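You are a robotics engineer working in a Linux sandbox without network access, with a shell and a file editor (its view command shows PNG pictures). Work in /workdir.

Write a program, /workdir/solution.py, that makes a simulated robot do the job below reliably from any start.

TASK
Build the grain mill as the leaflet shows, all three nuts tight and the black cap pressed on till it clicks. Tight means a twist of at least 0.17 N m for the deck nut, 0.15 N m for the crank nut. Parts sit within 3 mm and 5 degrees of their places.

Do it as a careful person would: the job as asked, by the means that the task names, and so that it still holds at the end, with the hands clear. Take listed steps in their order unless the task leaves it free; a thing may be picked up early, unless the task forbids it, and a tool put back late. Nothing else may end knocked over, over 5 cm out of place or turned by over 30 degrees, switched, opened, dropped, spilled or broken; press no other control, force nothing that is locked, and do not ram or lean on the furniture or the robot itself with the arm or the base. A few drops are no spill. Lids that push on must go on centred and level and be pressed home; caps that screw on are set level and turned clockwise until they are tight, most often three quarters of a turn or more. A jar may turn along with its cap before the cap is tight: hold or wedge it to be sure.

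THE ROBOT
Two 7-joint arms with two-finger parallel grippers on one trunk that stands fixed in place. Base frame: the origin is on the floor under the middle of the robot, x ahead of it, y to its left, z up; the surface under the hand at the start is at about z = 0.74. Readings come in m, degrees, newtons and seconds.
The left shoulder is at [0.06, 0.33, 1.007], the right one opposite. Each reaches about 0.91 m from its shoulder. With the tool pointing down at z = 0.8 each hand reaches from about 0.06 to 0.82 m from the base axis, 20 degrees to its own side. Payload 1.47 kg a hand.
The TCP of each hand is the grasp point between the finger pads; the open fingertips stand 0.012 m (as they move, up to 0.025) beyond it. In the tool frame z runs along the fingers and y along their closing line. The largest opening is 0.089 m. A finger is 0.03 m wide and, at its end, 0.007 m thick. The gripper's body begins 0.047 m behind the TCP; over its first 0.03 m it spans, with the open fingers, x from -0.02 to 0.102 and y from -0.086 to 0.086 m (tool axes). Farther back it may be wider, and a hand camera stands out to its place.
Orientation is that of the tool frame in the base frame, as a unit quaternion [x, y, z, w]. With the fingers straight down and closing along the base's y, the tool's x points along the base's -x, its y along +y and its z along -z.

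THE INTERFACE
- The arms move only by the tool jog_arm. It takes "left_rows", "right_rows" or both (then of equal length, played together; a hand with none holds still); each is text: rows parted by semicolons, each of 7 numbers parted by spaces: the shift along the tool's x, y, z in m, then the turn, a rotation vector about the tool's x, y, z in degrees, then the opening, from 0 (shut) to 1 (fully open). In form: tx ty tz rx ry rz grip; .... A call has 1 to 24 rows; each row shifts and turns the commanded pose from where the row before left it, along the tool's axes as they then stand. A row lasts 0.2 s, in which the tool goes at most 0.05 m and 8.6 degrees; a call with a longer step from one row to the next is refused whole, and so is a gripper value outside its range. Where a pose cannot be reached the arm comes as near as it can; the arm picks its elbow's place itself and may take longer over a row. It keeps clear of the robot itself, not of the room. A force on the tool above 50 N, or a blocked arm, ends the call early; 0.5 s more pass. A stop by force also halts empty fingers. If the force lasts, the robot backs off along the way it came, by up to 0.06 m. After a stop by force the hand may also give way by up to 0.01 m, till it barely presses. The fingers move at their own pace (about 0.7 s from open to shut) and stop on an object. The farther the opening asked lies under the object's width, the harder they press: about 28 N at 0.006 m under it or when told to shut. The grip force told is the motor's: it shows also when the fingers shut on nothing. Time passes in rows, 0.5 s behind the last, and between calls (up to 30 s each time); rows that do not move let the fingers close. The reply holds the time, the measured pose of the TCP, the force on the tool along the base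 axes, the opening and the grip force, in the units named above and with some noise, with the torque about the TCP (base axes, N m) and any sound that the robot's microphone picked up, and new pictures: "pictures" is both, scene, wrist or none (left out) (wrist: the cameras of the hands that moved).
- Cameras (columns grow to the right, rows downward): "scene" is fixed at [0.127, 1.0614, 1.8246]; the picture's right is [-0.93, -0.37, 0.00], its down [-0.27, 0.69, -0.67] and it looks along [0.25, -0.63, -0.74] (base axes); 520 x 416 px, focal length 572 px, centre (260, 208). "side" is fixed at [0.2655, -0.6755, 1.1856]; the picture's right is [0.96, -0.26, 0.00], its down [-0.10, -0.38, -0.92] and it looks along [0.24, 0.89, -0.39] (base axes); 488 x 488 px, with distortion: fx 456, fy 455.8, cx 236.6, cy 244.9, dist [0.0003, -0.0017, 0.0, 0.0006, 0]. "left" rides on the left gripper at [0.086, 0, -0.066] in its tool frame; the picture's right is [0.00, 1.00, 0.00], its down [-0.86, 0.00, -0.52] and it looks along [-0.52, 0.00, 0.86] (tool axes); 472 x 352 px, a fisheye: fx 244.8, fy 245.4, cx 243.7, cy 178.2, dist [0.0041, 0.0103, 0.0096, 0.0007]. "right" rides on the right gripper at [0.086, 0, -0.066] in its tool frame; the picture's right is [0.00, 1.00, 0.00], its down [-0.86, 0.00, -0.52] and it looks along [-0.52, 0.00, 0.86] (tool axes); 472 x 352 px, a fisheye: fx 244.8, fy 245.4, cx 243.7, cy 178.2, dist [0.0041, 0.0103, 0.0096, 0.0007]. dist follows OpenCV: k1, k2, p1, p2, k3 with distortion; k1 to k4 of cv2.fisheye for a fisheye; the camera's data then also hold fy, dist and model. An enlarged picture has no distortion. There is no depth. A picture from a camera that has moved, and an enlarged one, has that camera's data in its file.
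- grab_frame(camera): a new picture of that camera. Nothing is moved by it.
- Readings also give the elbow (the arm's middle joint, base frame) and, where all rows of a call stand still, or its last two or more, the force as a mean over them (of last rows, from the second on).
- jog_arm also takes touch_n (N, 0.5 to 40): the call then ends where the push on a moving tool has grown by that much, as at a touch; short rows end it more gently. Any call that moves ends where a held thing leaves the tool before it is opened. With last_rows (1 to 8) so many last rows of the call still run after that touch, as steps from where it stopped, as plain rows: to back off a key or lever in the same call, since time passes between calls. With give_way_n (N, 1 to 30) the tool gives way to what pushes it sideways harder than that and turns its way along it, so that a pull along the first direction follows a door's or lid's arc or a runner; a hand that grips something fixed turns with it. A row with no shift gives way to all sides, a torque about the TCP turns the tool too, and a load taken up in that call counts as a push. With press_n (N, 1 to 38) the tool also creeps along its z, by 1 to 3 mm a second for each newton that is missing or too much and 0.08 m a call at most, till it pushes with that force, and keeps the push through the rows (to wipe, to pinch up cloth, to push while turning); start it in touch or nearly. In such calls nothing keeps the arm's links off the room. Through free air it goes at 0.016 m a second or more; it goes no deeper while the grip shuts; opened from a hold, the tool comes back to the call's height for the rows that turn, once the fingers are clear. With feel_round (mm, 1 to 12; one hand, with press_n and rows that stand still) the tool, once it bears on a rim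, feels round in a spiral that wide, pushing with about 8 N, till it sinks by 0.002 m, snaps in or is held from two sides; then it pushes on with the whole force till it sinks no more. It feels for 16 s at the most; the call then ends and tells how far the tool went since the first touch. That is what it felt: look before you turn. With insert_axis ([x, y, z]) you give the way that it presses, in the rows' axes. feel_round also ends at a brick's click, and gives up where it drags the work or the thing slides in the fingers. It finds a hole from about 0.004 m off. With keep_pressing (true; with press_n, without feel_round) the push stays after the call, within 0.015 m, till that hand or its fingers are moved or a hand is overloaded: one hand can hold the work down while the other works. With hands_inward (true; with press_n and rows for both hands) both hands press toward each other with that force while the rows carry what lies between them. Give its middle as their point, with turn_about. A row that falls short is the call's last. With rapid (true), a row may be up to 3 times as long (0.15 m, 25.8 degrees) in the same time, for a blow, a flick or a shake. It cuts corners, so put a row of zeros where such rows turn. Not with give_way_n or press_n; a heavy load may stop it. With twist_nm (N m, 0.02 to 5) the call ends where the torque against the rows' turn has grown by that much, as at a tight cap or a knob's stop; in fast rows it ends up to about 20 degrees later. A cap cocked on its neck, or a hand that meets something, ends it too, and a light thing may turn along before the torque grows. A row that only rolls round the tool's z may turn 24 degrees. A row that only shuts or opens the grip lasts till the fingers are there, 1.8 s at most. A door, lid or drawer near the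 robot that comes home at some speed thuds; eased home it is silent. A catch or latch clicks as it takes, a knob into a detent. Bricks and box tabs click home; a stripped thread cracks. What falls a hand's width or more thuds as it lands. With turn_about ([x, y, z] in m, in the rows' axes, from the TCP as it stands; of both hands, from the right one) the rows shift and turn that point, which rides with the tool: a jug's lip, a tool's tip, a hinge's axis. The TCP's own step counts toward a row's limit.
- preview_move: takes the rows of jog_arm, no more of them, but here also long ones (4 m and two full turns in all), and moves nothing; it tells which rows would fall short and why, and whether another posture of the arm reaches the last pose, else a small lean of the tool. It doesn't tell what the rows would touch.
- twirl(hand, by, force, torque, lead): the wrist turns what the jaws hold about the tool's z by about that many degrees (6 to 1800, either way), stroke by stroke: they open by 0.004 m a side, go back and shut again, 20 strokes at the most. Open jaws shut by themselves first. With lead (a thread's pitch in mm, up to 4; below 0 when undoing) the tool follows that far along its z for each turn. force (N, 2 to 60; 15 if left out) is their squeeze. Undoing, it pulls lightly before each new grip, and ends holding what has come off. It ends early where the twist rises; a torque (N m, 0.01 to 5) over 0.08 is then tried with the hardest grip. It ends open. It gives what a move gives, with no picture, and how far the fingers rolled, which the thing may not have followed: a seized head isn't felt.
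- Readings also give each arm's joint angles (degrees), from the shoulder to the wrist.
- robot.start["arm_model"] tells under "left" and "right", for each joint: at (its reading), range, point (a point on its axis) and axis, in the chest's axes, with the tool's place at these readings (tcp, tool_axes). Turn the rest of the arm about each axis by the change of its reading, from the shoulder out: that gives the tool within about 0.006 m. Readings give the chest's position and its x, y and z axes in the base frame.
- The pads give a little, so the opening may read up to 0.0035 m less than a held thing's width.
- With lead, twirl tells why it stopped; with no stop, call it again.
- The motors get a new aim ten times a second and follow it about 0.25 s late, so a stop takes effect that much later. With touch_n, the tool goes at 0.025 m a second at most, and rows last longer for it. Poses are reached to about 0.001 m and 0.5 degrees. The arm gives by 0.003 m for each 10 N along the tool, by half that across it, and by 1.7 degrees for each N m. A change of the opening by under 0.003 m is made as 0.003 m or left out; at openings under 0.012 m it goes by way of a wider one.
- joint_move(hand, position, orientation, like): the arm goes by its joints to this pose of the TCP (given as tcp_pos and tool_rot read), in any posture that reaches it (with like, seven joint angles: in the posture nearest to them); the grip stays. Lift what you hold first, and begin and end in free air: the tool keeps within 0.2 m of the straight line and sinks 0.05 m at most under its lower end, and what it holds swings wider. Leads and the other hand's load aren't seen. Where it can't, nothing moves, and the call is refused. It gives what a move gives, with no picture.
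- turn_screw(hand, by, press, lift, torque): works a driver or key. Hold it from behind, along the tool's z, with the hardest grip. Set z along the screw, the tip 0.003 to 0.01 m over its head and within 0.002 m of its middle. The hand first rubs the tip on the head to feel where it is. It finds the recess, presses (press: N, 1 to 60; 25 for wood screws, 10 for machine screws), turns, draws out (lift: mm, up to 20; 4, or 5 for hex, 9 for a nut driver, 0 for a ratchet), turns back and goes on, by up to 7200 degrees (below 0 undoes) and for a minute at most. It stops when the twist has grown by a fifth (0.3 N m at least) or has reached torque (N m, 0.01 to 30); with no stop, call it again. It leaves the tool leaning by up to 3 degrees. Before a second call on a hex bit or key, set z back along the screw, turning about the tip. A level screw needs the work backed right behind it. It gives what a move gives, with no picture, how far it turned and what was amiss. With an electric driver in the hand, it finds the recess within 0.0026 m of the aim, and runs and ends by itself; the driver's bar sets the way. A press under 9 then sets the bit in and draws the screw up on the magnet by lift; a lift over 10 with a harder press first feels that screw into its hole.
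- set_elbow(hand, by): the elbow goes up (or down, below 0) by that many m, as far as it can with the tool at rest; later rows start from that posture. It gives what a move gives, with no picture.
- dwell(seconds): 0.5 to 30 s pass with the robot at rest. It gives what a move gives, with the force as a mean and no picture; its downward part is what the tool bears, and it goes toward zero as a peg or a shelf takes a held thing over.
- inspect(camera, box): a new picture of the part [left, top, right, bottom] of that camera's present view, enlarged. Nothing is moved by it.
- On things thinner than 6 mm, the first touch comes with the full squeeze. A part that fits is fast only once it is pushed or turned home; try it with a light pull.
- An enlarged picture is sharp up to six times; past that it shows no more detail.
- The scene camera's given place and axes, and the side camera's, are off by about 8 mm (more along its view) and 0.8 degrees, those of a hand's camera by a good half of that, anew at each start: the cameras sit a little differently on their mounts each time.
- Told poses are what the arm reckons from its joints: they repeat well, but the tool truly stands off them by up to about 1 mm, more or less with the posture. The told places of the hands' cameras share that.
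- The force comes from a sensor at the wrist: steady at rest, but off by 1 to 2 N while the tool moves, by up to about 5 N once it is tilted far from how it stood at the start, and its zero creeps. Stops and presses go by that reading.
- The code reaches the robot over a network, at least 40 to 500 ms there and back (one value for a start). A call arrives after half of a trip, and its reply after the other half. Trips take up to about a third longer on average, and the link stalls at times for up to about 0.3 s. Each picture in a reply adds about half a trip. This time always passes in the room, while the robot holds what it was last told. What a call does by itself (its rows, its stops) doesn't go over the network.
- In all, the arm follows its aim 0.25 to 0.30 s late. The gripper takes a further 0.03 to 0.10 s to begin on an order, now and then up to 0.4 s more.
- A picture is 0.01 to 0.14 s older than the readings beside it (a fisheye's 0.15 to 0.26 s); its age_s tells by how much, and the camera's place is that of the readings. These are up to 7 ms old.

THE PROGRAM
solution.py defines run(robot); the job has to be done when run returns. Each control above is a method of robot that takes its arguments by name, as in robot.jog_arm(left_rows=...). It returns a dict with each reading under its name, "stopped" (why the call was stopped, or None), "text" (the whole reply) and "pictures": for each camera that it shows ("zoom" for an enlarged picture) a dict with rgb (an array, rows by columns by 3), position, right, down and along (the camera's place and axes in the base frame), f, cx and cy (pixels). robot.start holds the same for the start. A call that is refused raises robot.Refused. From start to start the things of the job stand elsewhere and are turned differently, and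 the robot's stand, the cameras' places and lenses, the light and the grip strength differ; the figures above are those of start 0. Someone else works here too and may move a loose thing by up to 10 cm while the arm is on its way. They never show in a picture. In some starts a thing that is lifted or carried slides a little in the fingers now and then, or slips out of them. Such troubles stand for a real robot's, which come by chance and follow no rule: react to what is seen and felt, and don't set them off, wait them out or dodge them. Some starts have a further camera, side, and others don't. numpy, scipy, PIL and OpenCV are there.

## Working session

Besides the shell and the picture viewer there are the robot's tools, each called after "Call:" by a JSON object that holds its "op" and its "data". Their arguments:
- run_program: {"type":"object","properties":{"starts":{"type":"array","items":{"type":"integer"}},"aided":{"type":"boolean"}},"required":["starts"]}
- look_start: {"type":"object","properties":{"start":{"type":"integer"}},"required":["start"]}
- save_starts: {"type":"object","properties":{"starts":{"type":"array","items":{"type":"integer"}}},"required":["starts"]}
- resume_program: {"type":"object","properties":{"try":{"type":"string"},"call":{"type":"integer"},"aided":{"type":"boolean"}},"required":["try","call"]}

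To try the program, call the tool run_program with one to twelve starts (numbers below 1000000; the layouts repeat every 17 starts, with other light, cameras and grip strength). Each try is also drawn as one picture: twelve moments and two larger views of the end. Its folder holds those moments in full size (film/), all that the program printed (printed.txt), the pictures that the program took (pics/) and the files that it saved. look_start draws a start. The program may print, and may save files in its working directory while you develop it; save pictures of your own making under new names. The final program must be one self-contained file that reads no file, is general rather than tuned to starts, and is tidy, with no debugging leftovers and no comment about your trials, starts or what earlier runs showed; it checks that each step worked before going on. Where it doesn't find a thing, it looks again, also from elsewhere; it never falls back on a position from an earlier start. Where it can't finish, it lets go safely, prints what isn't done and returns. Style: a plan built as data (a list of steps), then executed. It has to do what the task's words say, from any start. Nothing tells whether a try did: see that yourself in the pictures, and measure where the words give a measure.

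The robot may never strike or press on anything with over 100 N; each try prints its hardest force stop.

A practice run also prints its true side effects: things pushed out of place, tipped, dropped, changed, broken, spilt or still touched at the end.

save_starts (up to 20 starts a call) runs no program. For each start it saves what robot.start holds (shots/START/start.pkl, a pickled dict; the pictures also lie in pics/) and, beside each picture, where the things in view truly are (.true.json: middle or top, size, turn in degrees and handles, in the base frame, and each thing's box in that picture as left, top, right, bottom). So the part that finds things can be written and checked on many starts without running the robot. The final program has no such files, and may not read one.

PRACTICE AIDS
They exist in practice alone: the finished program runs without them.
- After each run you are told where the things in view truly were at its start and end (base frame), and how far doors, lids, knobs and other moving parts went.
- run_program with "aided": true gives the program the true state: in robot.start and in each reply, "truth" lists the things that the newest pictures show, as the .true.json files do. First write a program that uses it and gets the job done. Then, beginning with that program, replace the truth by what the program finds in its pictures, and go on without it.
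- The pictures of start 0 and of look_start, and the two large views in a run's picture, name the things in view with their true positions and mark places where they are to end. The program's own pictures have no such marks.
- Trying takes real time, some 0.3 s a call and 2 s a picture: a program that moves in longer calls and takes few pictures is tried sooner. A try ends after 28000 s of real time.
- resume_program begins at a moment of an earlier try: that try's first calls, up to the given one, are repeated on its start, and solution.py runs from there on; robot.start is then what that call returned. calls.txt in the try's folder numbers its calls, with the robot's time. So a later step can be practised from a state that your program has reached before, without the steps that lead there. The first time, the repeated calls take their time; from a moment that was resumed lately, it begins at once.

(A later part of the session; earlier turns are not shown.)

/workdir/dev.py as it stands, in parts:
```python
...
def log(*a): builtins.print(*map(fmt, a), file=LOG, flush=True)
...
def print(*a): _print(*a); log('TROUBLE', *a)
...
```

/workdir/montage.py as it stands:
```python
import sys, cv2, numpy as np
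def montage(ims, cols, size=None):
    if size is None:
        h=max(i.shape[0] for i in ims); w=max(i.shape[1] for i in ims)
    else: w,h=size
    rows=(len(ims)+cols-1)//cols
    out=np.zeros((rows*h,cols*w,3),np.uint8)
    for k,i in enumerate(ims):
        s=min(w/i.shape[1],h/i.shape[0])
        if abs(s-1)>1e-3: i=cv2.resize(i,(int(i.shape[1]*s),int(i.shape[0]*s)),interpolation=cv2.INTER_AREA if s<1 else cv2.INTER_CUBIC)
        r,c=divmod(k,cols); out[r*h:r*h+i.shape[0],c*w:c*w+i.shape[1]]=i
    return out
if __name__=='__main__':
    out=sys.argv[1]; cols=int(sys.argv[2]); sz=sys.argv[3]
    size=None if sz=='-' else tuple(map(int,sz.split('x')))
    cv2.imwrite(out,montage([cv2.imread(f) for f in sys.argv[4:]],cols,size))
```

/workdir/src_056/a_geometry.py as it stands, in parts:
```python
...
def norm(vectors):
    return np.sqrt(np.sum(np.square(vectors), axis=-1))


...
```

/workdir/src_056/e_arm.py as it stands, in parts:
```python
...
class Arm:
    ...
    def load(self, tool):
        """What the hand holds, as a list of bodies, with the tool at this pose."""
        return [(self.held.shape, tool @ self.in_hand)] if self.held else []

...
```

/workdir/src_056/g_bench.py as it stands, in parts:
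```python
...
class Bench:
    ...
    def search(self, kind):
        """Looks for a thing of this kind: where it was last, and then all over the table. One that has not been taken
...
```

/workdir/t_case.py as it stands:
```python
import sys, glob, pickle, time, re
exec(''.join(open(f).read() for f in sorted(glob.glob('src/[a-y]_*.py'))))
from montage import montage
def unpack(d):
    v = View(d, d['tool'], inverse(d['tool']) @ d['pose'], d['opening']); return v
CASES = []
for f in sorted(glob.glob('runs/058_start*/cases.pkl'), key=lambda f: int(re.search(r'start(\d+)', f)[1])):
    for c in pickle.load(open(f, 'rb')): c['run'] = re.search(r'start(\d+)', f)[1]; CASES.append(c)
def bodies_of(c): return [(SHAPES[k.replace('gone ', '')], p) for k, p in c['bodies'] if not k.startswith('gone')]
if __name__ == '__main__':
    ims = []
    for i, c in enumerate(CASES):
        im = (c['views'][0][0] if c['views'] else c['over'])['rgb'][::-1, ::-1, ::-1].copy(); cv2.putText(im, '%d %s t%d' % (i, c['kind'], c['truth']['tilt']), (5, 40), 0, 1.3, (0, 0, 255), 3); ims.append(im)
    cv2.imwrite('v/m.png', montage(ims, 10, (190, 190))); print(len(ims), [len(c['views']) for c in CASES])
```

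```bash
cd /workdir && cat src/a_geometry.py src/c_vision.py
```

```text
"""Builds the grain mill as its leaflet shows.

The hand cameras find each part by fitting the edges of its known shape to enlarged pictures. STEPS tells where each
part goes and PLAN lists all that is to be done; run() works through that list. Lengths are in millimetres and angles
in degrees, but for what is passed to the robot.
"""

import contextlib
import copy
import functools
import itertools
import math
from collections.abc import Callable
from dataclasses import dataclass, field, replace

import cv2
import numpy as np
from scipy.optimize import linear_sum_assignment
from scipy.spatial.transform import Rotation

# ----------------------------------------------------------------------------
# Poses (4 x 4 matrices) and solid shapes
# ----------------------------------------------------------------------------

UP = np.array([0.0, 0.0, 1.0])


def frame(position=(0, 0, 0), turn=(0, 0, 0)):
    """The pose with this position and this rotation vector (degrees)."""
    pose = np.eye(4)
    pose[:3, :3] = cv2.Rodrigues(np.radians(np.asarray(turn, float)))[0]
    pose[:3, 3] = position
    return pose


def shift(x=0.0, y=0.0, z=0.0):
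    return frame((x, y, z))


def spin(x=0.0, y=0.0, z=0.0):
    return frame(turn=(x, y, z))


def moved(pose, by):
    """The pose shifted along the base axes."""
    return frame(by) @ pose


def raised(pose, height):
    return moved(pose, UP * height)


def turned(pose, point, turn):
    """The pose turned about a point by a rotation vector, both in base axes."""
    return frame(point, turn) @ moved(pose, -point)


def inverse(pose):
    out = np.eye(4)
    out[:3, :3] = pose[:3, :3].T
    out[:3, 3] = -pose[:3, :3].T @ pose[:3, 3]
    return out


def apply(pose, points):
    return np.asarray(points, float) @ pose[:3, :3].T + pose[:3, 3]


def rotation_vector(pose):
    return Rotation.from_matrix(pose[:3, :3]).as_rotvec(degrees=True)


def squared(pose):
    """The pose without the rounding errors of its axes."""
    return frame(pose[:3, 3], rotation_vector(pose))


def heading(pose):
    return math.degrees(math.atan2(-pose[0, 1], pose[1, 1]))


def tilt(pose):
    return math.degrees(math.acos(np.clip(pose[2, 2], -1, 1)))


def levelled(pose):
    return frame(pose[:3, 3], (0, 0, heading(pose)))


def wrap(angle, period=360.0):
    return (angle + period / 2) % period - period / 2


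def norm(vectors):
    return np.sqrt(np.sum(np.square(vectors), axis=-1))


def unit(vectors):
    return vectors / np.maximum(norm(vectors), 1e-9)[..., None]


def samples(count):
    """Evenly spread fractions between 0 and 1."""
    count = max(int(count), 1)
    return (np.arange(count) + 0.5) / count


class Box:
    """An axis-parallel box; each side is a range, or a half width about 0."""

    def __init__(self, x, y, z):
        spans = np.array([(-s, s) if np.isscalar(s) else sorted(s) for s in (x, y, z)], float)
        self.low, self.high = spans.T

    def distance(self, points):
        over = np.abs(points - (self.low + self.high) / 2) - (self.high - self.low) / 2
        return np.maximum(np.maximum(over[..., 0], over[..., 1]), over[..., 2])

    def creases(self, pitch):
        for axis in range(3):
            along = np.eye(3)[axis]
            length = self.high[axis] - self.low[axis]
            for corner in itertools.product(*zip(self.low, self.high)):
                if corner[axis] == self.low[axis]:
                    points = corner + np.outer(samples(length / pitch + 0.137) * length, along)
                    yield points, np.tile(along, (len(points), 1))

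    def outlines(self, eye, pitch):
        return ()


class Cone:
    """A cylinder or cut cone along z, from radius r0 at z0 to radius r1 at z1."""

    def __init__(self, z0, z1, r0, r1=None, x=0.0, y=0.0):
        self.z0, self.z1, self.r0, self.r1 = z0, z1, r0, r0 if r1 is None else r1
        self.x, self.y = x, y
        self.slope = (self.r1 - r0) / (z1 - z0)
        wide = max(r0, self.r1)
        self.low, self.high = np.array([x - wide, y - wide, z0]), np.array([x + wide, y + wide, z1])

    def radius(self, z):
        return self.r0 + self.slope * (z - self.z0)

    def distance(self, points):
        z = points[..., 2]
        out = np.hypot(points[..., 0] - self.x, points[..., 1] - self.y) - self.radius(z)
        return np.maximum(out / math.hypot(1, self.slope), np.maximum(self.z0 - z, z - self.z1))

    def creases(self, pitch):
        for z, r in ((self.z0, self.r0), (self.z1, self.r1)):
            angle = 2 * np.pi * samples(max(32, 2 * np.pi * r / pitch))
            cos, sin, zero = np.cos(angle), np.sin(angle), np.zeros(len(angle))
            yield np.stack([self.x + r * cos, self.y + r * sin, z + zero], 1), np.stack([-sin, cos, zero], 1)

    def outlines(self, eye, pitch):
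        """The two lines along which the mantle turns away from the eye."""
        away = math.hypot(eye[0] - self.x, eye[1] - self.y)
        if abs(self.radius(eye[2])) >= away:
            return
        z = self.z0 + (self.z1 - self.z0) * samples((self.z1 - self.z0) / pitch + 0.137)
        for side in (-1, 1):
            angle = math.atan2(eye[1] - self.y, eye[0] - self.x) + side * math.acos(self.radius(eye[2]) / away)
            cos, sin = math.cos(angle), math.sin(angle)
            points = np.stack([self.x + self.radius(z) * cos, self.y + self.radius(z) * sin, z], 1)
            yield points, np.tile(unit(np.array([self.slope * cos, self.slope * sin, 1])), (len(z), 1))


def lathe(*profile, x=0.0, y=0.0):
    """The cones of a turned profile, given as (z, radius) from the bottom up."""
    return [Cone(z0, z1, r0, r1, x, y) for (z0, r0), (z1, r1) in zip(profile, profile[1:]) if z1 > z0]


def bore(z0, z1, radius, chamfer=0.0, x=0.0, y=0.0):
    """A round hole right through, with a chamfer at both mouths."""
    mouth = radius + chamfer
    return [Cone(z0 - 9, z1 + 9, radius, radius, x, y),
            *lathe((z0, mouth), (z0 + chamfer, radius), (z1 - chamfer, radius), (z1, mouth), x=x, y=y)]


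def square_hole(z0, z1, half):
    return [Box(half, half, (z0 - 9, z1 + 9)), Box(half, half, (z0, z1))]


class Shape:
    """Solids less hollows, plus inserts that stand in the hollows, less holes through it all."""

    def __init__(self, solids, hollows=(), inserts=(), holes=(), pitch=1.5):
        self.solids, self.hollows, self.inserts, self.holes = map(list, (solids, hollows, inserts, holes))
        self.pitch = pitch
        self.low = np.min([s.low for s in self.solids + self.inserts], 0)
        self.high = np.max([s.high for s in self.solids + self.inserts], 0)
        self.middle = (self.low + self.high) / 2
        self.radius = float(norm(self.high - self.middle))
        self.corners = np.array(list(itertools.product(*zip(self.low, self.high))))
        self.crease_points, self.crease_tangents = self._real_creases()
        self.sparse = self.crease_points[np.unique(np.round(self.crease_points / 3), axis=0, return_index=True)[1]]

    def distance(self, points, reach=10.0):
        """Roughly the signed distance to the surface; right up to reach."""
        out = np.full(points.shape[:-1], float(reach))
        near = np.all((points > self.low - reach) & (points < self.high + reach), -1)
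        if near.any():
            close = points[near]
            value = np.min([s.distance(close) for s in self.solids], 0)
            for hollow in self.hollows:
                value = np.maximum(value, -hollow.distance(close))
            for insert in self.inserts:
                value = np.minimum(value, insert.distance(close))
            for hole in self.holes:
                value = np.maximum(value, -hole.distance(close))
            out[near] = np.minimum(value, reach)
        return out

    def outward(self, points):
        """The direction out of the surface at these points of it."""
        steps = 0.2 * np.eye(3)
        return unit(self.distance(points[:, None] + steps) - self.distance(points[:, None] - steps))

    def _real_creases(self):
        """The pieces' edges, without those that are buried or lie in a flat face."""
        pieces = self.solids + self.hollows + self.inserts + self.holes
        lines = [line for piece in pieces for line in piece.creases(self.pitch)]
        points, tangents = (np.concatenate(part) for part in zip(*lines))
        first = np.unique(np.round(points * 4), axis=0, return_index=True)[1]
        points, tangents = points[first], tangents[first]
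        across = unit(np.cross(tangents, [0.31, 0.53, 0.79]))
        angle = 2 * np.pi * samples(24)[:, None, None]
        ring = points + 0.25 * (np.cos(angle) * across + np.sin(angle) * np.cross(tangents, across))
        filled = np.sum(self.distance(ring) < 1e-6, 0)
        keep = (filled > 1) & (filled < 23) & (np.abs(filled - 12) > 1)
        return points[keep], tangents[keep]

    def edges(self, eye):
        """Points and tangents of all creases, and of the outlines as seen from the eye."""
        lines = [(self.crease_points, self.crease_tangents)]
        for solid in self.solids + self.inserts:
            for points, tangents in solid.outlines(eye, self.pitch):
                on_surface = np.abs(self.distance(points)) < 0.1
                lines.append((points[on_surface], tangents[on_surface]))
        return tuple(np.concatenate(part) for part in zip(*lines))


def clearance(body, others, reach=12.0):
    """The least gap between a body and others, all given as (shape, pose); reach at the most."""
    shape, pose = body
    least = reach
    for other, other_pose in others:
        between = inverse(pose) @ other_pose
        box = apply(between, other.corners)
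        if np.all(box.min(0) < shape.high + reach) and np.all(box.max(0) > shape.low - reach):
            least = min(least, shape.distance(apply(between, other.sparse), reach).min(),
                        other.distance(apply(inverse(between), shape.sparse), reach).min())
    return least


# ----------------------------------------------------------------------------
# Pictures, and fitting a shape's edges to them
# ----------------------------------------------------------------------------

SWELL = 0.15    # how much fatter or thinner a thing may look all round
RAY_STEPS = np.concatenate([np.arange(0.6, 6, 0.9), np.arange(6, 40, 2.0), np.arange(40, 150, 3.5)])


def told_pose(picture):
    pose = frame(1000 * np.asarray(picture['position']))
    pose[:3, :3] = Rotation.from_matrix(np.stack([picture[axis] for axis in ('right', 'down', 'along')], 1)).as_matrix()
    return pose


class View:
    """An enlarged picture of a hand camera."""

    def __init__(self, picture, tool, mount, opening):
        self.tool, self.pose, self.opening = tool, tool @ mount, opening
        self.focal = float(picture['f'])
        self.centre = np.array([picture['cx'], picture['cy']], float) - 0.5
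        self.rgb = picture['rgb']
        self.size = np.array(self.rgb.shape[1::-1])
        tones = cv2.GaussianBlur(np.sqrt(self.rgb.astype(np.float32) + 6), (0, 0), 1.0)
        self.slopes = [cv2.Sobel(tones, cv2.CV_32F, *order, scale=1 / 8) for order in ((1, 0), (0, 1))]
        self.noise = max(float(np.percentile(norm(self.slopes[0][::3, ::3]), 35)), 0.006)
        self._edge_maps = {}

    def pixels(self, in_camera):
        return in_camera[..., :2] / np.maximum(in_camera[..., 2:], 1.0) * self.focal + self.centre

    def project(self, points):
        return self.pixels(apply(inverse(self.pose), points))

    def shows(self, pixels, border=2):
        return np.all((pixels > border) & (pixels < self.size - 1 - border), -1)

    def on_level(self, pixels, z):
        """Where the rays through these pixels meet the level z."""
        flat = (np.asarray(pixels, float) - self.centre) / self.focal
        rays = np.concatenate([flat, np.ones(flat.shape[:-1] + (1,))], -1) @ self.pose[:3, :3].T
        return self.pose[:3, 3] + rays * ((z - self.pose[2, 3]) / np.minimum(rays[..., 2:], -1e-3))

    def strength(self, pixels, normals):
        """How sharply the picture changes along the normals, in units of its noise; pixels are n x m x 2."""
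        x, y = np.ascontiguousarray(np.moveaxis(pixels, -1, 0), np.float32)
        gx, gy = (cv2.remap(slope, x, y, cv2.INTER_LINEAR) for slope in self.slopes)
        nx, ny = normals[:, 0, None, None], normals[:, 1, None, None]
        return np.maximum(norm(gx * nx + gy * ny) - 0.5 * norm(gx * ny - gy * nx), 0) / self.noise

    def edge_maps(self, slack):
        """For eight directions of the normal, how clear an edge lies within so many pixels (0 to 1)."""
        if not self._edge_maps:
            angle = np.pi * np.arange(8) / 8
            gx, gy = self.slopes
            maps = []
            for nx, ny in zip(np.cos(angle).astype(np.float32), np.sin(angle).astype(np.float32)):
                power = np.maximum(norm(gx * nx + gy * ny) - 0.5 * norm(gx * ny - gy * nx), 0) / self.noise
                power = np.maximum(power - cv2.blur(power, (9, 9)) * 0.7 - 1, 0)
                maps.append(power / (power + 4))
            self._edge_maps[0] = np.array(maps)
        if slack not in self._edge_maps:
            disc = cv2.getStructuringElement(cv2.MORPH_ELLIPSE, (2 * slack + 1,) * 2)
            self._edge_maps[slack] = np.array([cv2.GaussianBlur(cv2.dilate(m, disc), (0, 0), 0.3 + slack / 2)
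                                               for m in self._edge_maps[0]])
        return self._edge_maps[slack]

    def scale(self, point):
        """Millimetres a pixel at that point."""
        return float(apply(inverse(self.pose), point)[2]) / self.focal

    def edges_across(self, pixels, normals, reach):
        """Offsets and weights of the picture's edges along each normal."""
        offsets = np.arange(-math.ceil(reach) - 2, math.ceil(reach) + 3, dtype=float)
        power = self.strength(pixels[:, None] + offsets[None, :, None] * normals[:, None], normals)
        before, here, after = power[:, :-2], power[:, 1:-1], power[:, 2:]
        peak = (here >= before) & (here > after) & (here > 2.5)
        where = offsets[1:-1] + np.where(peak, 0.5 * (after - before) / np.maximum(2 * here - before - after, 1e-6), 0)
        rival = cv2.dilate(here, np.ones((1, 9), np.uint8))
        return where, peak * here ** 2 / (here ** 2 + 0.5 * rival ** 2 + 40) * 1.5


def hidden(points, eye, bodies):
    """Which points cannot be seen from the eye for the bodies, given as (shape, pose)."""
    rays = unit(eye - points)
    out = np.zeros(len(points), bool)
    for shape, pose in bodies:
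        local = inverse(pose)
        start, along = apply(local, points), rays @ local[:3, :3].T
        with np.errstate(divide='ignore', invalid='ignore'):
            sides = np.stack([(shape.low - start) / along, (shape.high - start) / along])
        enter, leave = np.maximum(np.nanmax(sides.min(0), 1), 0), np.nanmin(sides.max(0), 1)
        test = np.flatnonzero((leave > enter + 0.3) & (enter < norm(eye - points) - 25) & ~out)
        if len(test):
            steps = enter[test, None] + RAY_STEPS[RAY_STEPS < (leave - enter)[test].max() + 1]
            probes = start[test, None] + steps[..., None] * along[test, None]
            out[test] = np.any(shape.distance(probes, 0.01) < -0.05, 1)
    return out


def visible_edges(shape, pose, view, bodies=(), most=1400):
    """Edge points and tangents (in the shape's frame) that the view can see, and the length that each stands for."""
    eye = view.pose[:3, 3]
    points, tangents = shape.edges(apply(inverse(pose), eye))
    keep = np.flatnonzero(view.shows(view.project(apply(pose, points))))
    length = shape.pitch * max(len(keep) / most, 1)
    keep = np.random.default_rng(0).permutation(keep)[:most]
    bodies = [(shape, pose), (finger_shape(round(view.opening)), view.tool), *bodies]
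    keep = keep[~hidden(apply(pose, points[keep]), eye, bodies)]
    return points[keep], tangents[keep], length


def edge_pixels(view, pose, points, tangents):
    """Pixels and unit normals of a shape's edge points."""
    pixels = view.project(apply(pose, points))
    along = unit(view.project(apply(pose, points + 0.2 * tangents)) - pixels)
    return pixels, np.stack([-along[:, 1], along[:, 0]], 1)


def directions_of(normals):
    """Which of eight directions each normal has, and weights that keep the commonest ones from outvoting the rest."""
    direction = np.round(np.arctan2(normals[:, 1], normals[:, 0]) / np.pi * 8).astype(int) % 8
    alike = np.mean((normals @ normals.T) ** 2 > 0.75, 1)
    return direction, 1 / np.maximum(alike, 0.15)


def nudged(pose, change):
    """The pose shifted by change[:3] and turned about its own origin by change[3:], both in base axes."""
    out = frame(turn=change[3:]) @ pose
    out[:3, 3] = pose[:3, 3] + change[:3]
    return out


def change_between(pose, other):
    return np.concatenate([other[:3, 3] - pose[:3, 3], rotation_vector(other @ inverse(pose))])


def belief(spread, axes=np.eye(4), pivot=(0, 0, 0)):
    """The information matrix of a pose known to these spreads of shift and turn, along these axes.

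    The pivot is the point, from the pose's origin, that the spreads of shift hold for."""
    lever = np.eye(6)
    lever[:3, 3:] = np.radians(np.cross(np.eye(3), pivot)).T
    to_axes = np.kron(np.eye(2), axes[:3, :3].T) @ lever
    return to_axes.T @ np.diag(1 / np.square(spread)) @ to_axes


def grid(radius, step, axes=np.eye(4)[:3, :2]):
    """Shifts that cover a disc in the plane of two axes."""
    line = np.arange(-math.floor(radius / step), math.floor(radius / step) + 1) * step
    flat = np.stack(np.meshgrid(line, line), -1).reshape(-1, 2)
    return flat[norm(flat) <= radius] @ axes.T


def best_shift(shape, pose, view, shifts, slack, bodies=()):
    """The shifted pose whose edges lie best on the picture's, and how well (0 to 1)."""
    points, tangents, _ = visible_edges(shape, pose, view, bodies, most=400)
    if len(points) < 12:
        return pose, 0.0
    _, normals = edge_pixels(view, pose, points, tangents)
    direction, votes = directions_of(normals)
    pixels = np.clip(np.round(view.project(apply(pose, points) + shifts[:, None])).astype(int), 0, view.size - 1)
    scores = np.average(view.edge_maps(slack)[direction, pixels[..., 1], pixels[..., 0]], 1, votes)
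    return moved(pose, shifts[np.argmax(scores)]), float(scores.max())


@dataclass
class Fit:
    pose: np.ndarray
    information: np.ndarray
    support: float
    length: float


def fit_edges(shape, pose, view, prior, bodies=(), widths=(4, 3, 2, 1.5, 1, 1), anchor=None):
    """Moves the shape till its edges lie on the picture's. The prior draws it toward the anchor pose.

    Light and blur make a thing look a little fatter or thinner all round; that is kept from telling on its pose."""
    anchor = pose if anchor is None else anchor
    information, support, seen_from = np.zeros((6, 6)), np.zeros(1), None
    for width in widths:
        if seen_from is None or norm(apply(pose, shape.corners) - seen_from).max() > 1.0:
            seen_from = apply(pose, shape.corners)
            points, tangents, length = visible_edges(shape, pose, view, bodies)
            outward = shape.outward(points)
        if len(points) < 12:
            return Fit(pose, information, 0.0, 0.0)
        pixels, normals = edge_pixels(view, pose, points, tangents)
        offsets, weights = view.edges_across(pixels, normals, 3 * width + 1)
        scale = view.scale(apply(pose, shape.middle))
        weights = weights * np.exp(-0.5 * (offsets / math.hypot(width, 0.08 / scale)) ** 2)
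        mass = weights.sum(1)
        misses, support = (weights * offsets).sum(1) / np.maximum(mass, 1e-9), mass / (mass + 0.3)
        placed = apply(pose, points)
        depth = apply(inverse(view.pose), placed)[:, 2:]
        lens = np.column_stack([normals * view.focal, -np.sum(normals * (pixels - view.centre), 1)])
        push = lens / depth @ view.pose[:3, :3].T
        slopes = np.hstack([push, np.radians(np.cross(placed - pose[:3, 3], push))])
        trust = support * length / 8 / (0.4 ** 2 + (0.1 / scale) ** 2)
        swell = np.sum(push * (outward @ pose[:3, :3].T), 1)
        weighted = slopes.T * trust
        weighted -= np.outer(weighted @ swell, swell * trust) / (swell ** 2 @ trust + 1 / SWELL ** 2)
        information = weighted @ slopes
        pull = weighted @ misses + prior @ change_between(pose, anchor)
        pose = nudged(pose, np.linalg.solve(information + prior, pull))
    return Fit(pose, information, float(np.average(support, weights=directions_of(normals)[1])), len(points) * length)


def find_near(shape, guesses, view, prior, bodies, reach, axes, heights):
    """The best fit near one of the guessed poses: within reach along two axes, and at one of these heights.

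    Where the picture leaves the choice open, the first guess and the first height win."""
    scale = view.scale(apply(guesses[0], shape.middle))
    slack = int(np.clip(round(0.6 / scale), 1, 5))
    shifts = grid(reach, slack * scale, axes)

    def best_at(height):
        poses = [raised(guess, height) for guess in guesses]
        tries = [(pose, *best_shift(shape, pose, view, shifts, slack, bodies)) for pose in poses]
        return max(tries, key=lambda entry: entry[2] + 0.015 * (entry is tries[0]))

    anchors, starts, scores = zip(*map(best_at, heights))
    peaks = [i for i, score in enumerate(scores) if score == max(scores[max(i - 2, 0):i + 3])]
    peaks.sort(key=lambda i: -scores[i])
    widths = (1.5 * slack + 1,) * 3 + (slack + 0.5, 2, 1.5, 1, 1)
    fits = {i: fit_edges(shape, starts[i], view, prior, bodies, widths, anchors[i]) for i in {0, *peaks[:2]}}
    return fits[max(fits, key=lambda i: fits[i].support + 0.02 * (i == 0))]


def solve_mount(views, fits, pose):
    """The error in the camera's mount and a thing's pose, from fits of that thing in views from several sides."""
    priors = np.concatenate([[4.0] * 3, [0.5] * 3, [30, 30, 0.5, 0.1, 0.1, 10]])
    arm_scatter = np.diag(np.square([0.35] * 3 + [0.06] * 3))
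    unknowns = np.zeros(12)

    def misses(values):
        error, placed = frame(values[:3], values[3:6]), nudged(pose, values[6:])
        return [change_between(fit.pose, view.pose @ inverse(view.pose @ error) @ placed)
                for view, fit in zip(views, fits)]

    weights = [np.linalg.inv(np.linalg.inv(fit.information + 1e-6 * np.eye(6)) + arm_scatter) for fit in fits]
    for _ in range(3):
        here = np.array(misses(unknowns))
        slopes = np.stack([(misses(unknowns + 0.01 * axis) - here) / 0.01 for axis in np.eye(12)], -1)
        matrix = np.diag(priors ** -2.0) + sum(s.T @ w @ s for s, w in zip(slopes, weights))
        pull = unknowns / priors ** 2 + sum(s.T @ w @ m for s, w, m in zip(slopes, weights, here))
        unknowns -= np.linalg.solve(matrix, pull)
    return frame(unknowns[:3], unknowns[3:6]), nudged(pose, unknowns[6:])
```

```bash
cd /workdir && cat t_fuzz.py t_dry.py | cut -c1-260; cat build.py; python - <<'E'
import sys; __name__='x'
exec(open('/workdir/t_case.py').read())
for i,c in enumerate(CASES):
    t=c['truth']; print(i,c['run'],c['kind'],'tilt',t['tilt'],'z',round(1000*t['centre'][2]),end=' | ')
E
```

```text
"""t_fuzz.py SEED0 N: dry runs from real surveys, with loose parts shoved about"""
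import sys
ARGS=sys.argv[1:]
exec(open('t_why.py').read().split("Bench.travel=travel")[0]); Bench.travel=travel
RUNS=sorted(r.split('/')[1] for r in glob.glob('runs/04[128]_start*/state_0.pkl')+glob.glob('runs/053_start*/state_0.pkl'))
RUNS=list({int(r.split('start')[1])%17:r for r in RUNS}.values())
def shove(b,thing,rng):
    for _ in range(50):
        a=rng.uniform(0,2*np.pi); d=rng.uniform(30,100); p=turned(moved(thing.pose,(d*np.cos(a),d*np.sin(a),0)),thing.middle,(0,0,rng.uniform(-30,30)))
        if clearance((thing.shape,p),b.obstacles(but=thing))>4 and 300<p[0,3]<830: thing.pose=p; return True
def one(seed,verbose=False):
    rng=np.random.default_rng(seed); run=RUNS[seed%len(RUNS)]; NOTES.clear(); t0=time.time(); b=bench_at(run,0)
    for kind,count in STOCK.items():
        if kind not in MADE_OF and len(b.stock(kind))<count:
            t=Thing(kind,frame((450,300,TABLE))); shove(b,t,rng); b.loose.append(t)
    def fall(b,t):
        way=RIGHTINGS[t.kind][rng.integers(len(RIGHTINGS[t.kind]))]
        for _ in range(200):
            xy=t.pose[:2,3]+rng.uniform(0,.6)*(b.mill['base'].pose[:2,3]-t.pose[:2,3])+rng.normal(0,40,2)
            p=frame((*xy,TABLE),(0,0,rng.uniform(0,360)))@way.lying(t.shape)
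            if clearance((t.shape,p),b.obstacles(but=t))>2 and not any(overlap((t.shape,p),o) for o in b.bodies(but=t)):
                t.origin,t.pose,t.spread=t.pose,p,STANDING; NOTES.append('FALL %s %d'%(t.kind,way.tipped)); return
    def hook(b,task):
        if seed>=1000:
            if task.steps and task.action is Builder.fit and rng.random()<0.3:
                for t in b.stock(task.steps[0].kind)[:1]:
                    if t.kind in RIGHTINGS: fall(b,t)
            return
        if task.steps and task.action is Builder.fit and rng.random()<0.35 and seed>=len(RUNS):
            for t in b.stock(task.steps[0].kind)[:1]:
                if t.kind not in HOLDERS and t.kind!='deck': shove(b,t,rng)
    ok=dry(b,0,hook,verbose); print(seed,run,ok,list(dict.fromkeys(NOTES)),'%.0fs'%(time.time()-t0),flush=True); return b
if __name__=='__main__':
    for seed in range(int(ARGS[0]),int(ARGS[0])+int(ARGS[1])):
        try: one(seed)
        except Exception: print(seed,traceback.format_exc()[-600:],flush=True)
"""t_dry.py RUN_start K [seed..]: kinematic dry run of the plan from a dumped state (no pictures)"""
import sys, glob, pickle, time, traceback
exec(''.join(open(f).read() for f in sorted(glob.glob('src/[a-y]_*.py'))))
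NOTES=[]
def bench_at(run,k):
    d=pickle.load(open(f'runs/{run}/state_{k}.pkl','rb')); b=Builder.__new__(Builder); b.arms=[]
    for v in d['arms']:
        a=Arm.__new__(Arm); vars(a).update(v); a.expect=0; a.bench=b; a.dropped=None; b.arms.append(a)
    b.loose=[Thing(*t) for t in d['loose']]; b.mill={n:Thing(*t) for n,t in d['mill'].items()}; b.lost={}; b.phantoms=[]; b.landmark='deck' if 'deck' in b.mill else 'base'
    b.walls=[(Shape([Box(*zip(lo,hi))],pitch=12),p) for lo,hi,p in d['walls']]
    return b
def _go(self,p):
    self.pose=self.aim=p; self.joints=list(self.posture(p)[1])
def follow(self,poses,openings=None,**o):
    openings=openings or [self.opening]*len(poses)
    if o.get('touch_n')==1.5 or (o.get('touch_n',0)>=12 and self.opening==0): self.clicked=True; return 'touch'
    for p,w in zip(poses,openings):
        if self.posture(p)[0]>649: return 'out of reach'
        _go(self,p); self.opening=w; self.width=max(w,self.expect-1.5)
    return 'torque' if 'twist_nm' in o else None
Arm.follow=follow; Arm.rest=lambda s:None; Arm.unwind=_go; Arm.picture=lambda s,*a,**k:None
Fitter.look=lambda s,arm,thing,*a,**k: thing.pose
def wrap_(cls,name,pre=None,post=None):
    f=getattr(cls,name)
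    def g(self,*a,**k):
        if pre: pre(self,*a,**k)
        r=f(self,*a,**k)
        if post: post(self,r,*a,**k)
        return r
    setattr(cls,name,g)
wrap_(Fitter,'grasp',lambda s,t,c,*a: setattr(c.arm,'expect',c.grip.width))
wrap_(Fitter,'release',post=lambda s,r,arm: setattr(arm,'expect',0))
wrap_(Wrench,'stroke',lambda s,*a: setattr(s.arm,'expect',s.grip.width),lambda s,*a: setattr(s.arm,'expect',0))
wrap_(Fitter,'relay',lambda s,step,t,*a: NOTES.append('relay '+t.kind))
wrap_(Fitter,'make_room',lambda s,t: NOTES.append('room '+t.kind))
def _place_post(s,r,step): s.mill[step.name].pose=s.seats(replace(step,turns=s.turns(step)))[0]
def work_in(self,arm,seat,height,*a):
    arm.move(moved(arm.aim,seat[:3,2]*(height-self.offset_from(arm,seat)[2]))); return True
Fitter.work_in=work_in; Fitter.hook_in=lambda *a:None
def bare_spots(self,thing):
    disc=Shape([Cone(0,10,max(thing.shape.radius+12,45))],pitch=5)
    for middle in (0,250,-250):
        self.overview(self.nearer_arm((470,middle)),(470,middle))
        for spot in sorted(itertools.product(range(340,641,25),range(middle-150,middle+151,25)),key=lambda spot:math.hypot(spot[0]-460,spot[1]/2)):
            if all(norm(b.middle[:2]-spot)>disc.radius*.7 for b in self.loose if b is not thing) and clearance((disc,frame((*spot,TABLE))),self.obstacles(but=thing),5)>3: yield spot
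Fitter.bare_spots=bare_spots
def search(self,kind): self.loose.append(self.lost.pop(kind))
Bench.search=search
DRAG=[0]
def fit_edges(shape,pose,*a,**k): return Fit(pose,None,-abs(wrap(heading(pose)-DRAG[0])),0)
def dry(b,first,hook=None,verbose=False):
    for k,task in list(enumerate(PLAN))[first+2:]:
        if task.action is Builder.point_hopper:
            b.mill['hopper'].pose=b.mill['hopper'].pose@spin(z=12); DRAG[0]=heading(b.mill['hopper'].pose)
            def fe(shape,pose,*a,**k): return Fit(pose,None,-abs(wrap(heading(pose)-heading(b.mill['hopper'].pose))),0)
            globals()['fit_edges']=fe
        if hook: hook(b,task)
        for t in range(TRIES):
            try: b.clear_hands(); task.action(b,*task.steps); break
            except Trouble as e:
                NOTES.append(f'{task.name}: {e}')
                if verbose: traceback.print_exc(); return False
        else: return False
    b.clear_hands(); b.withdraw(); return True
if __name__=='__main__':
    for run in sys.argv[2:]:
        NOTES.clear(); t0=time.time(); b=bench_at(run,int(sys.argv[1])); ok=dry(b,int(sys.argv[1]))
        print(run,ok,list(dict.fromkeys(NOTES)),'%.0fs'%(time.time()-t0),flush=True)
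"""build.py LAST [RUN K] [extra.py]: development build"""
import sys, glob, base64, zlib, pickle
a = sys.argv[1:]; extra = [x for x in a if x.endswith('.py')]; a = [x for x in a if x not in extra]
src = ''.join(open(f).read() for f in sorted(glob.glob('src/[a-y]_*.py')) if 'v0' not in f)
state = None
if len(a) > 1:
    raw = open(f'runs/{a[1]}/state_{a[2]}.pkl', 'rb').read(); state = base64.b64encode(zlib.compress(raw)).decode(); print('resume at call', pickle.loads(raw)['n'])
if 'class Builder' not in src: src += '\nBuilder = Fitter\n'
open('solution.py', 'w').write(src + open('dev.py').read() + f'STATE = {state!r}\nLAST = {a[0]}\n' + ''.join(open(x).read() for x in extra))
0 0 ring burr tilt 0 z 753 | 1 0 crank tilt 97 z 758 | 2 0 gap ring tilt 90 z 750 | 3 0 drawer tilt 0 z 788 | 4 0 cone burr tilt 180 z 751 | 5 0 spindle tilt 93 z 764 | 6 0 crank grip tilt 0 z 755 | 7 2 spindle tilt 93 z 746 | 8 2 sleeve tilt 0 z 765 | 9 2 crank tilt 0 z 784 | 10 2 cone burr tilt 0 z 768 | 11 4 drawer tilt 0 z 788 | 12 4 cone burr tilt 3 z 762 | 13 4 hopper tilt 26 z 770 | 14 4 plain panel tilt 0 z 777 | 15 4 deck nut tilt 0 z 746 | 16 5 crank tilt 91 z 750 | 17 5 drawer tilt 26 z 788 | 18 5 hopper tilt 0 z 762 | 19 5 deck nut tilt 90 z 751 | 20 5 sleeve tilt 0 z 783 | 21 5 crank grip tilt 0 z 773 | 22 5 deck tilt 3 z 761 | 23 7 crank tilt 0 z 784 | 24 7 deck nut tilt 180 z 746 | 25 7 spindle tilt 84 z 752 | 26 7 drawer tilt 90 z 776 | 27 7 bridge tilt 177 z 768 | 28 7 hopper tilt 21 z 767 | 29 8 cone burr tilt 26 z 757 | 30 8 deck tilt 21 z 767 | 31 8 gap ring tilt 0 z 770 | 32 8 drawer tilt 90 z 776 | 33 8 hopper tilt 20 z 767 | 34 8 ring burr tilt 0 z 753 | 35 8 bridge tilt 0 z 750 | 36 10 hopper tilt 0 z 762 | 37 10 drawer tilt 90 z 782 | 38 10 plain panel tilt 46 z 769 | 39 10 bridge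 tilt 47 z 762 | 40 10 deck nut tilt 0 z 746 | 41 10 sleeve tilt 90 z 767 | 42 12 cone burr tilt 0 z 768 | 43 12 deck tilt 17 z 766 | 44 12 plain panel tilt 0 z 795 | 45 12 spindle tilt 92 z 747 | 46 12 bridge tilt 90 z 751 | 47 12 hopper tilt 49 z 837 | 48 14 spindle tilt 0 z 819 | 49 14 drawer tilt 90 z 776 | 50 14 deck tilt 12 z 759 | 51 14 deck nut tilt 0 z 773 | 52 14 bridge tilt 5 z 754 | 53 16 cone burr tilt 0 z 768 | 54 16 deck tilt 0 z 839 | 55 16 drawer tilt 34 z 793 | 56 16 hopper tilt 0 z 762 | 57 16 gap ring tilt 0 z 755 | 58 16 deck nut tilt 0 z 746 | 59 16 plain panel tilt 90 z 744 | 
```

```bash
cd /workdir && python - <<'E'
import glob,re,pickle,numpy as np
seen=set()
for f in sorted(glob.glob('runs/0[345]*_start*/log.txt')):
    run=f.split('/')[1]
    if run[:3] in ('058','057'): continue
    L=open(f).read().split('\n')
    st=sorted(glob.glob('runs/%s/state_*.pkl'%run))
    if not st: continue
    base=pickle.load(open(st[0],'rb'))['mill']['base'][1][:2,3]
    for i,l in enumerate(L):
        if l.startswith('DROP'):
            m=re.search(r'DROP (.*) #(\d+) at <(\S+) (\S+) (\S+)\|.*origin <(\S+) (\S+) (\S+)\|',l)
            if not m: continue
            at=np.array([float(m[k]) for k in (3,4,5)]); o=np.array([float(m[k]) for k in (6,7,8)])
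            nxt=next((x for x in L[i+1:i+60] if x.startswith('FOUND')),'')
            ok='ok' if any(x.startswith('END') for x in L) else 'FAIL'
            print(run,m[1],'h%.0f'%(at[2]-740),'from origin %.0f'%np.linalg.norm(at[:2]-o[:2]),'to base %.0f'%np.linalg.norm(at[:2]-base),nxt[6:40],ok)
E
```

```text
041_start10 crank nut h31 from origin 1 to base 244  ok
041_start11 crank nut h212 from origin 163 to base 208  FAIL
041_start7 deck nut h29 from origin 0 to base 166  FAIL
042_start16 notched panel h37 from origin 0 to base 300  ok
042_start16 deck h42 from origin 0 to base 392  ok
042_start5 cone burr h31 from origin 0 to base 210  ok
042_start5 crank h242 from origin 84 to base 242  ok
042_start7 plain panel h149 from origin 245 to base 97  FAIL
042_start8 cone burr h115 from origin 0 to base 330  ok
042_start8 deck nut h163 from origin 135 to base 88  ok
048_start1 plain panel h162 from origin 261 to base 142  FAIL
048_start11 hopper h213 from origin 3 to base 262  FAIL
048_start21 bridge h104 from origin 1 to base 186  ok
048_start27 deck h29 from origin 1 to base 305  ok
048_start27 deck nut h129 from origin 2 to base 183  ok
053_start1 spindle h112 from origin 1 to base 169 <467.4 14.2 739.9|-0.0 0.0> FAIL
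056_start1 hopper h31 from origin 0 to base 264  ok
056_start1 sleeve h135 from origin 1 to base 200  ok
056_start1 cap h253 from origin 85 to base 148 <466.2 -142.7 740.0|0.1 0.0> ok
056_start28 hopper h203 from origin 60 to base 204 <461.7 -246.2 783.7|150.9 179.8> ok
056_start36 ring burr h123 from origin 1 to base 172 <568.5 -166.7 740.1|0.1 0.0> FAIL
056_start46 plain panel h163 from origin 303 to base 50 <424.5 276.1 731.6|-165.1 106.9> FAIL
```

```bash
cd /workdir && cat src/e_arm.py
```

```text
# ----------------------------------------------------------------------------
# One arm: reach, moves and pictures
# ----------------------------------------------------------------------------

UPPER_ARM, FOREARM, WRIST_OFFSET, WRIST_TO_TCP = 297.7, 351.2, 76.0, 247.0
ROWS_A_CALL = 24


class Trouble(Exception):
    """A step did not go as it should."""


class OutOfReach(Trouble):
    """The arm fell short of a pose."""


class Dropped(Trouble):
    """The held part has left the fingers."""


def tool_pose(position, bearing, lean=0.0):
    """Fingers down, the camera toward the bearing, and the fingertips swung that way by the lean."""
    return frame(position, (0, 0, bearing)) @ spin(y=-lean) @ spin(x=180)


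def bearing_of(tool):
    return math.degrees(math.atan2(tool[0, 1], -tool[1, 1]))


def plumb(tool):
    return tool_pose(tool[:3, 3], bearing_of(tool))


class Arm:
    def __init__(self, robot, side):
        self.robot, self.side = robot, side
        self.outward = 1 if side == 'left' else -1
        start = robot.start
        self.shoulder = 1000 * (np.array(start['chest position']) + start['arm_model'][side]['point'][0])
        self.lens = start['pictures'][side]
        self.frame_size = np.array(self.lens['rgb'].shape[1::-1])
        self.clicked = False
        self.held = self.dropped = self.in_hand = self.held_width = None
        self.note(start)
        self.aim, self.opening = self.pose, FULL_OPENING
        self.mount = self.told_mount = inverse(self.pose) @ told_pose(self.lens)
        self.parking = tool_pose((560, 600 * self.outward, 1050), 30 * self.outward)

    def call(self, control, **arguments):
        try:
            return getattr(self.robot, control)(**arguments)
        except self.robot.Refused as refusal:
            raise Trouble(f'the robot refused: {refusal}') from None

    def note(self, reply):
        """Takes over this arm's readings."""
        self.reply = reply
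        self.pose = frame(1000 * np.array(reply[f'{self.side}_tcp_pos']))
        self.pose[:3, :3] = Rotation.from_quat(reply[f'{self.side}_tool_rot']).as_matrix()
        self.force = np.array(reply[f'{self.side}_contact_force'])
        self.torque = np.array(reply[f'{self.side}_ft_torque'])
        self.width = 1000 * reply[f'{self.side}_gripper_width']
        self.joints = reply[f'{self.side}_joint angles']
        self.at_rest = False
        self.clicked |= any(word in str(reply.get('heard')) for word in ('snap', 'click'))
        if self.held and ('left the tool' in str(reply.get('stopped')) or self.width < self.held_width - 4):
            self.aim, self.dropped, self.held = self.pose, self.held, None
            raise Dropped(f'the {self.dropped.kind} slipped out of the fingers')

    @property
    def widest(self):
        """The opening that leaves the camera the best view without letting go of anything."""
        return self.opening if self.held else FULL_OPENING

    def load(self, tool):
        """What the hand holds, as a list of bodies, with the tool at this pose."""
        return [(self.held.shape, tool @ self.in_hand)] if self.held else []

    # Reach

    def azimuth(self, pose):
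        x, y, _ = pose[:3, 3] - self.shoulder
        return math.degrees(math.atan2(y, x))

    def posture(self, tools):
        """Wrist distance, joint angles and three points of the forearm with the elbow up, for a stack of tool poses."""
        along = tools[..., :3, 2]
        foot = tools[..., :3, 3] - WRIST_TO_TCP * along - self.shoulder
        offset = unit(foot * [1, 1, 0])
        for _ in range(6):
            wrist = foot - WRIST_OFFSET * offset
            span = norm(wrist)
            level = unit(wrist * [1, 1, 0])
            rise = np.arcsin(wrist[..., 2] / span)
            bend_low = np.arccos(np.clip((span ** 2 + FOREARM ** 2 - UPPER_ARM ** 2) / (2 * span * FOREARM), -1, 1))
            bend_high = np.arccos(np.clip((span ** 2 - FOREARM ** 2 + UPPER_ARM ** 2) / (2 * span * UPPER_ARM), -1, 1))
            pitch = (rise - bend_low - math.radians(12.75))[..., None]
            forearm, above = level * np.cos(pitch) + UP * np.sin(pitch), UP * np.cos(pitch) - level * np.sin(pitch)
            offset = unit(forearm - along * np.sum(forearm * along, -1, keepdims=True))
        mirror = -self.outward
        joints = np.degrees([
            mirror * np.arctan2(level[..., 1], level[..., 0]),
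            math.radians(79.84) - rise - bend_high,
            0 * span,
            math.radians(22.9) + bend_low + bend_high,
            mirror * np.arctan2(np.sum(along * np.cross(UP, level), -1), -np.sum(along * above, -1)),
            np.arccos(np.clip(np.sum(forearm * along, -1), -1, 1)),
            mirror * np.arctan2(-np.sum(offset * tools[..., :3, 1], -1), np.sum(offset * tools[..., :3, 0], -1))])
        return span, joints, np.array([self.shoulder + wrist - back * forearm for back in (0, 100, 200)])

    def strain(self, tools):
        """0 for poses that suit the arm, more near its limits, and infinite beyond them."""
        tools = np.asarray(tools)
        span, joints, _ = self.posture(tools)
        from_trunk = norm(tools[..., :2, 3] - WRIST_TO_TCP * tools[..., :2, 2] - self.shoulder[:2] * (1, -0.45))
        slack = np.array([(644 - span) / 45, (span - 200) / 100, (165 - np.abs(joints[6])) / 30,
                          (joints[5] - 12) / 25, (115 - np.abs(joints[4])) / 60, (from_trunk - 230) / 80])
        return np.where(slack.min(0) < 0, np.inf, np.sum(np.maximum(1 - slack, 0) ** 2, 0))

    # Moves

    def line(self, start, end, step=45.0, turn=8.0):
        """Poses along a straight move; the wrist rolls the way that keeps it within its range."""
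        first, last = (self.azimuth(p) + wrap(bearing_of(p) - self.azimuth(p)) for p in (start, end))
        unturned = spin(z=-first) @ start
        rest = rotation_vector(inverse(unturned) @ spin(z=-last) @ end)
        way = end[:3, 3] - start[:3, 3]
        count = max(1, math.ceil(norm(way) / step), math.ceil((abs(last - first) + norm(rest)) / turn))
        poses = []
        for part in np.arange(1, count + 1) / count:
            pose = spin(z=first + part * (last - first)) @ unturned @ frame(turn=part * rest)
            pose[:3, 3] = start[:3, 3] + part * way
            poses.append(pose)
        return poses

    def sweep(self, start, end):
        """Like line; but the hand hangs plumb in between where a far lean would stretch the wrist straight."""
        ways = [start, end]
        if min(tilt(start), tilt(end)) < 135 and self.posture(np.array(self.line(start, end)))[1][5].min() < 20:
            ways[1:1] = plumb(start), plumb(end)
        return [pose for one, other in zip(ways, ways[1:]) for pose in self.line(one, other, step=30)]

    def rows(self, poses, openings):
        steps = [inverse(a) @ b for a, b in zip([self.aim] + poses, poses)]
        return '; '.join(' '.join(f'{v:.6f}' for v in (*s[:3, 3] / 1000, *rotation_vector(s), o / FULL_OPENING))
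                         for s, o in zip(steps, openings))

    def follow(self, poses, openings=None, **options):
        """Jogs through the poses. Returns why it stopped early, or None."""
        openings = openings or [self.opening] * len(poses)
        for first in range(0, len(poses), ROWS_A_CALL):
            part = slice(first, first + ROWS_A_CALL)
            reply = self.call('jog_arm', **{f'{self.side}_rows': self.rows(poses[part], openings[part])}, **options)
            self.note(reply)
            self.aim, self.opening = poses[part][-1], openings[part][-1]
            reason = reply['stopped'] or next((key for key in reply if 'out of reach' in key), None)
            if reason:
                self.rest()                 # the arm springs back after a stop
                self.aim = self.pose
                return reason
        return None

    def route(self, *targets, step=45.0):
        return [pose for start, end in zip((self.aim,) + targets, targets) for pose in self.line(start, end, step)]

    def move(self, *targets, step=45.0, **options):
        return self.follow(self.route(*targets, step=step), **options)

    def settle(self, target):
        """Aims anew, in free air, till the readings agree with the target."""
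        for _ in range(2):
            miss = change_between(self.pose, target)
            if norm(miss[:2]) < 0.45 and abs(miss[2]) < 0.9 and norm(miss[3:]) < 0.4:
                break
            self.aim = self.pose
            self.move(target, target, step=15)

    def within_reach(self, pose):
        """The pose, drawn toward the shoulder if the arm cannot stretch that far."""
        inward = unit((self.shoulder - pose[:3, 3]) * [1, 1, 0])
        while self.posture(pose)[0] > 642:
            pose = moved(pose, 2 * inward)
        return pose

    def stretched(self, pose):
        """The pose, pushed away from the shoulder till the upper arm leans forward."""
        outward = unit((pose[:3, 3] - self.shoulder) * [1, 1, 0])
        while self.posture(pose)[1][1] < 15:
            pose = moved(pose, 5 * outward)
        return pose

    def jaws(self, opening):
        self.follow([self.aim], [float(np.clip(opening, 0, FULL_OPENING))])

    def rest(self):
        """Waits till the readings stand still."""
        while not self.at_rest:
            before = self.pose
            self.note(self.call('dwell', seconds=0.5))
            self.at_rest = norm(before[:3, 3] - self.pose[:3, 3]) < 1.0

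    def unwind(self, target):
        """Goes to the pose by its joints, into the plain elbow-up posture."""
        self.note(self.call('joint_move', hand=self.side, position=list(target[:3, 3] / 1000),
                            orientation=list(Rotation.from_matrix(target[:3, :3]).as_quat()),
                            like=[float(j) for j in self.posture(target)[1]]))
        self.aim = target

    # Pictures

    def fisheye_pixels(self, tool, points):
        rays = apply(inverse(tool @ self.mount), points)
        off = np.hypot(rays[:, 0], rays[:, 1])
        angle = np.arctan2(off, rays[:, 2])
        bent = angle * (1 + sum(k * angle ** (2 * i + 2) for i, k in enumerate(self.lens['dist'])))
        return rays[:, :2] * (bent / np.maximum(off, 1e-9))[:, None] * [self.lens['f'], self.lens['fy']] \
            + [self.lens['cx'], self.lens['cy']]

    def would_see(self, tool, points):
        """Which points the camera would see past the fingers and what they hold."""
        pixels = self.fisheye_pixels(tool, points)
        in_frame = np.all((pixels > 10) & (pixels < self.frame_size - 10), 1)
        bodies = [(finger_shape(round(self.opening)), tool), *self.load(tool)]
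        return in_frame & ~hidden(points, (tool @ self.mount)[:3, 3], bodies)

    def picture(self, points, most=300):
        """An enlarged picture that takes in these points. The arm has to be at rest, since pictures come late."""
        self.rest()
        pixels, size = self.fisheye_pixels(self.pose, points), self.frame_size
        low, high = np.clip(pixels.min(0), 0, size), np.clip(pixels.max(0), 0, size)
        side = int(np.clip((high - low).max() + 12, 78, most))
        corner = np.clip((low + high - side) / 2, 0, size - side).astype(int)
        box = [int(v) for v in (*corner, *(corner + side))]
        zoom = self.call('inspect', camera=self.side, box=box)['pictures']['zoom']
        tool = told_pose(zoom) @ inverse(self.told_mount)       # the camera's axes are told more finely than the tool's
        tool[:3, 3] = self.pose[:3, 3]
        return View(zoom, tool, self.mount, self.width)

    def pose_to_see(self, point, bearing, lean, distance, above=5.0):
        """The tool pose that has the point at this distance, so far off the lens axis, away from the fingers."""
        tool = tool_pose((0, 0, 0), bearing, lean)
        ray = distance * np.array([0, -math.sin(math.radians(above)), math.cos(math.radians(above))])
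        return moved(tool, np.asarray(point) - apply(tool @ self.mount, ray))
```

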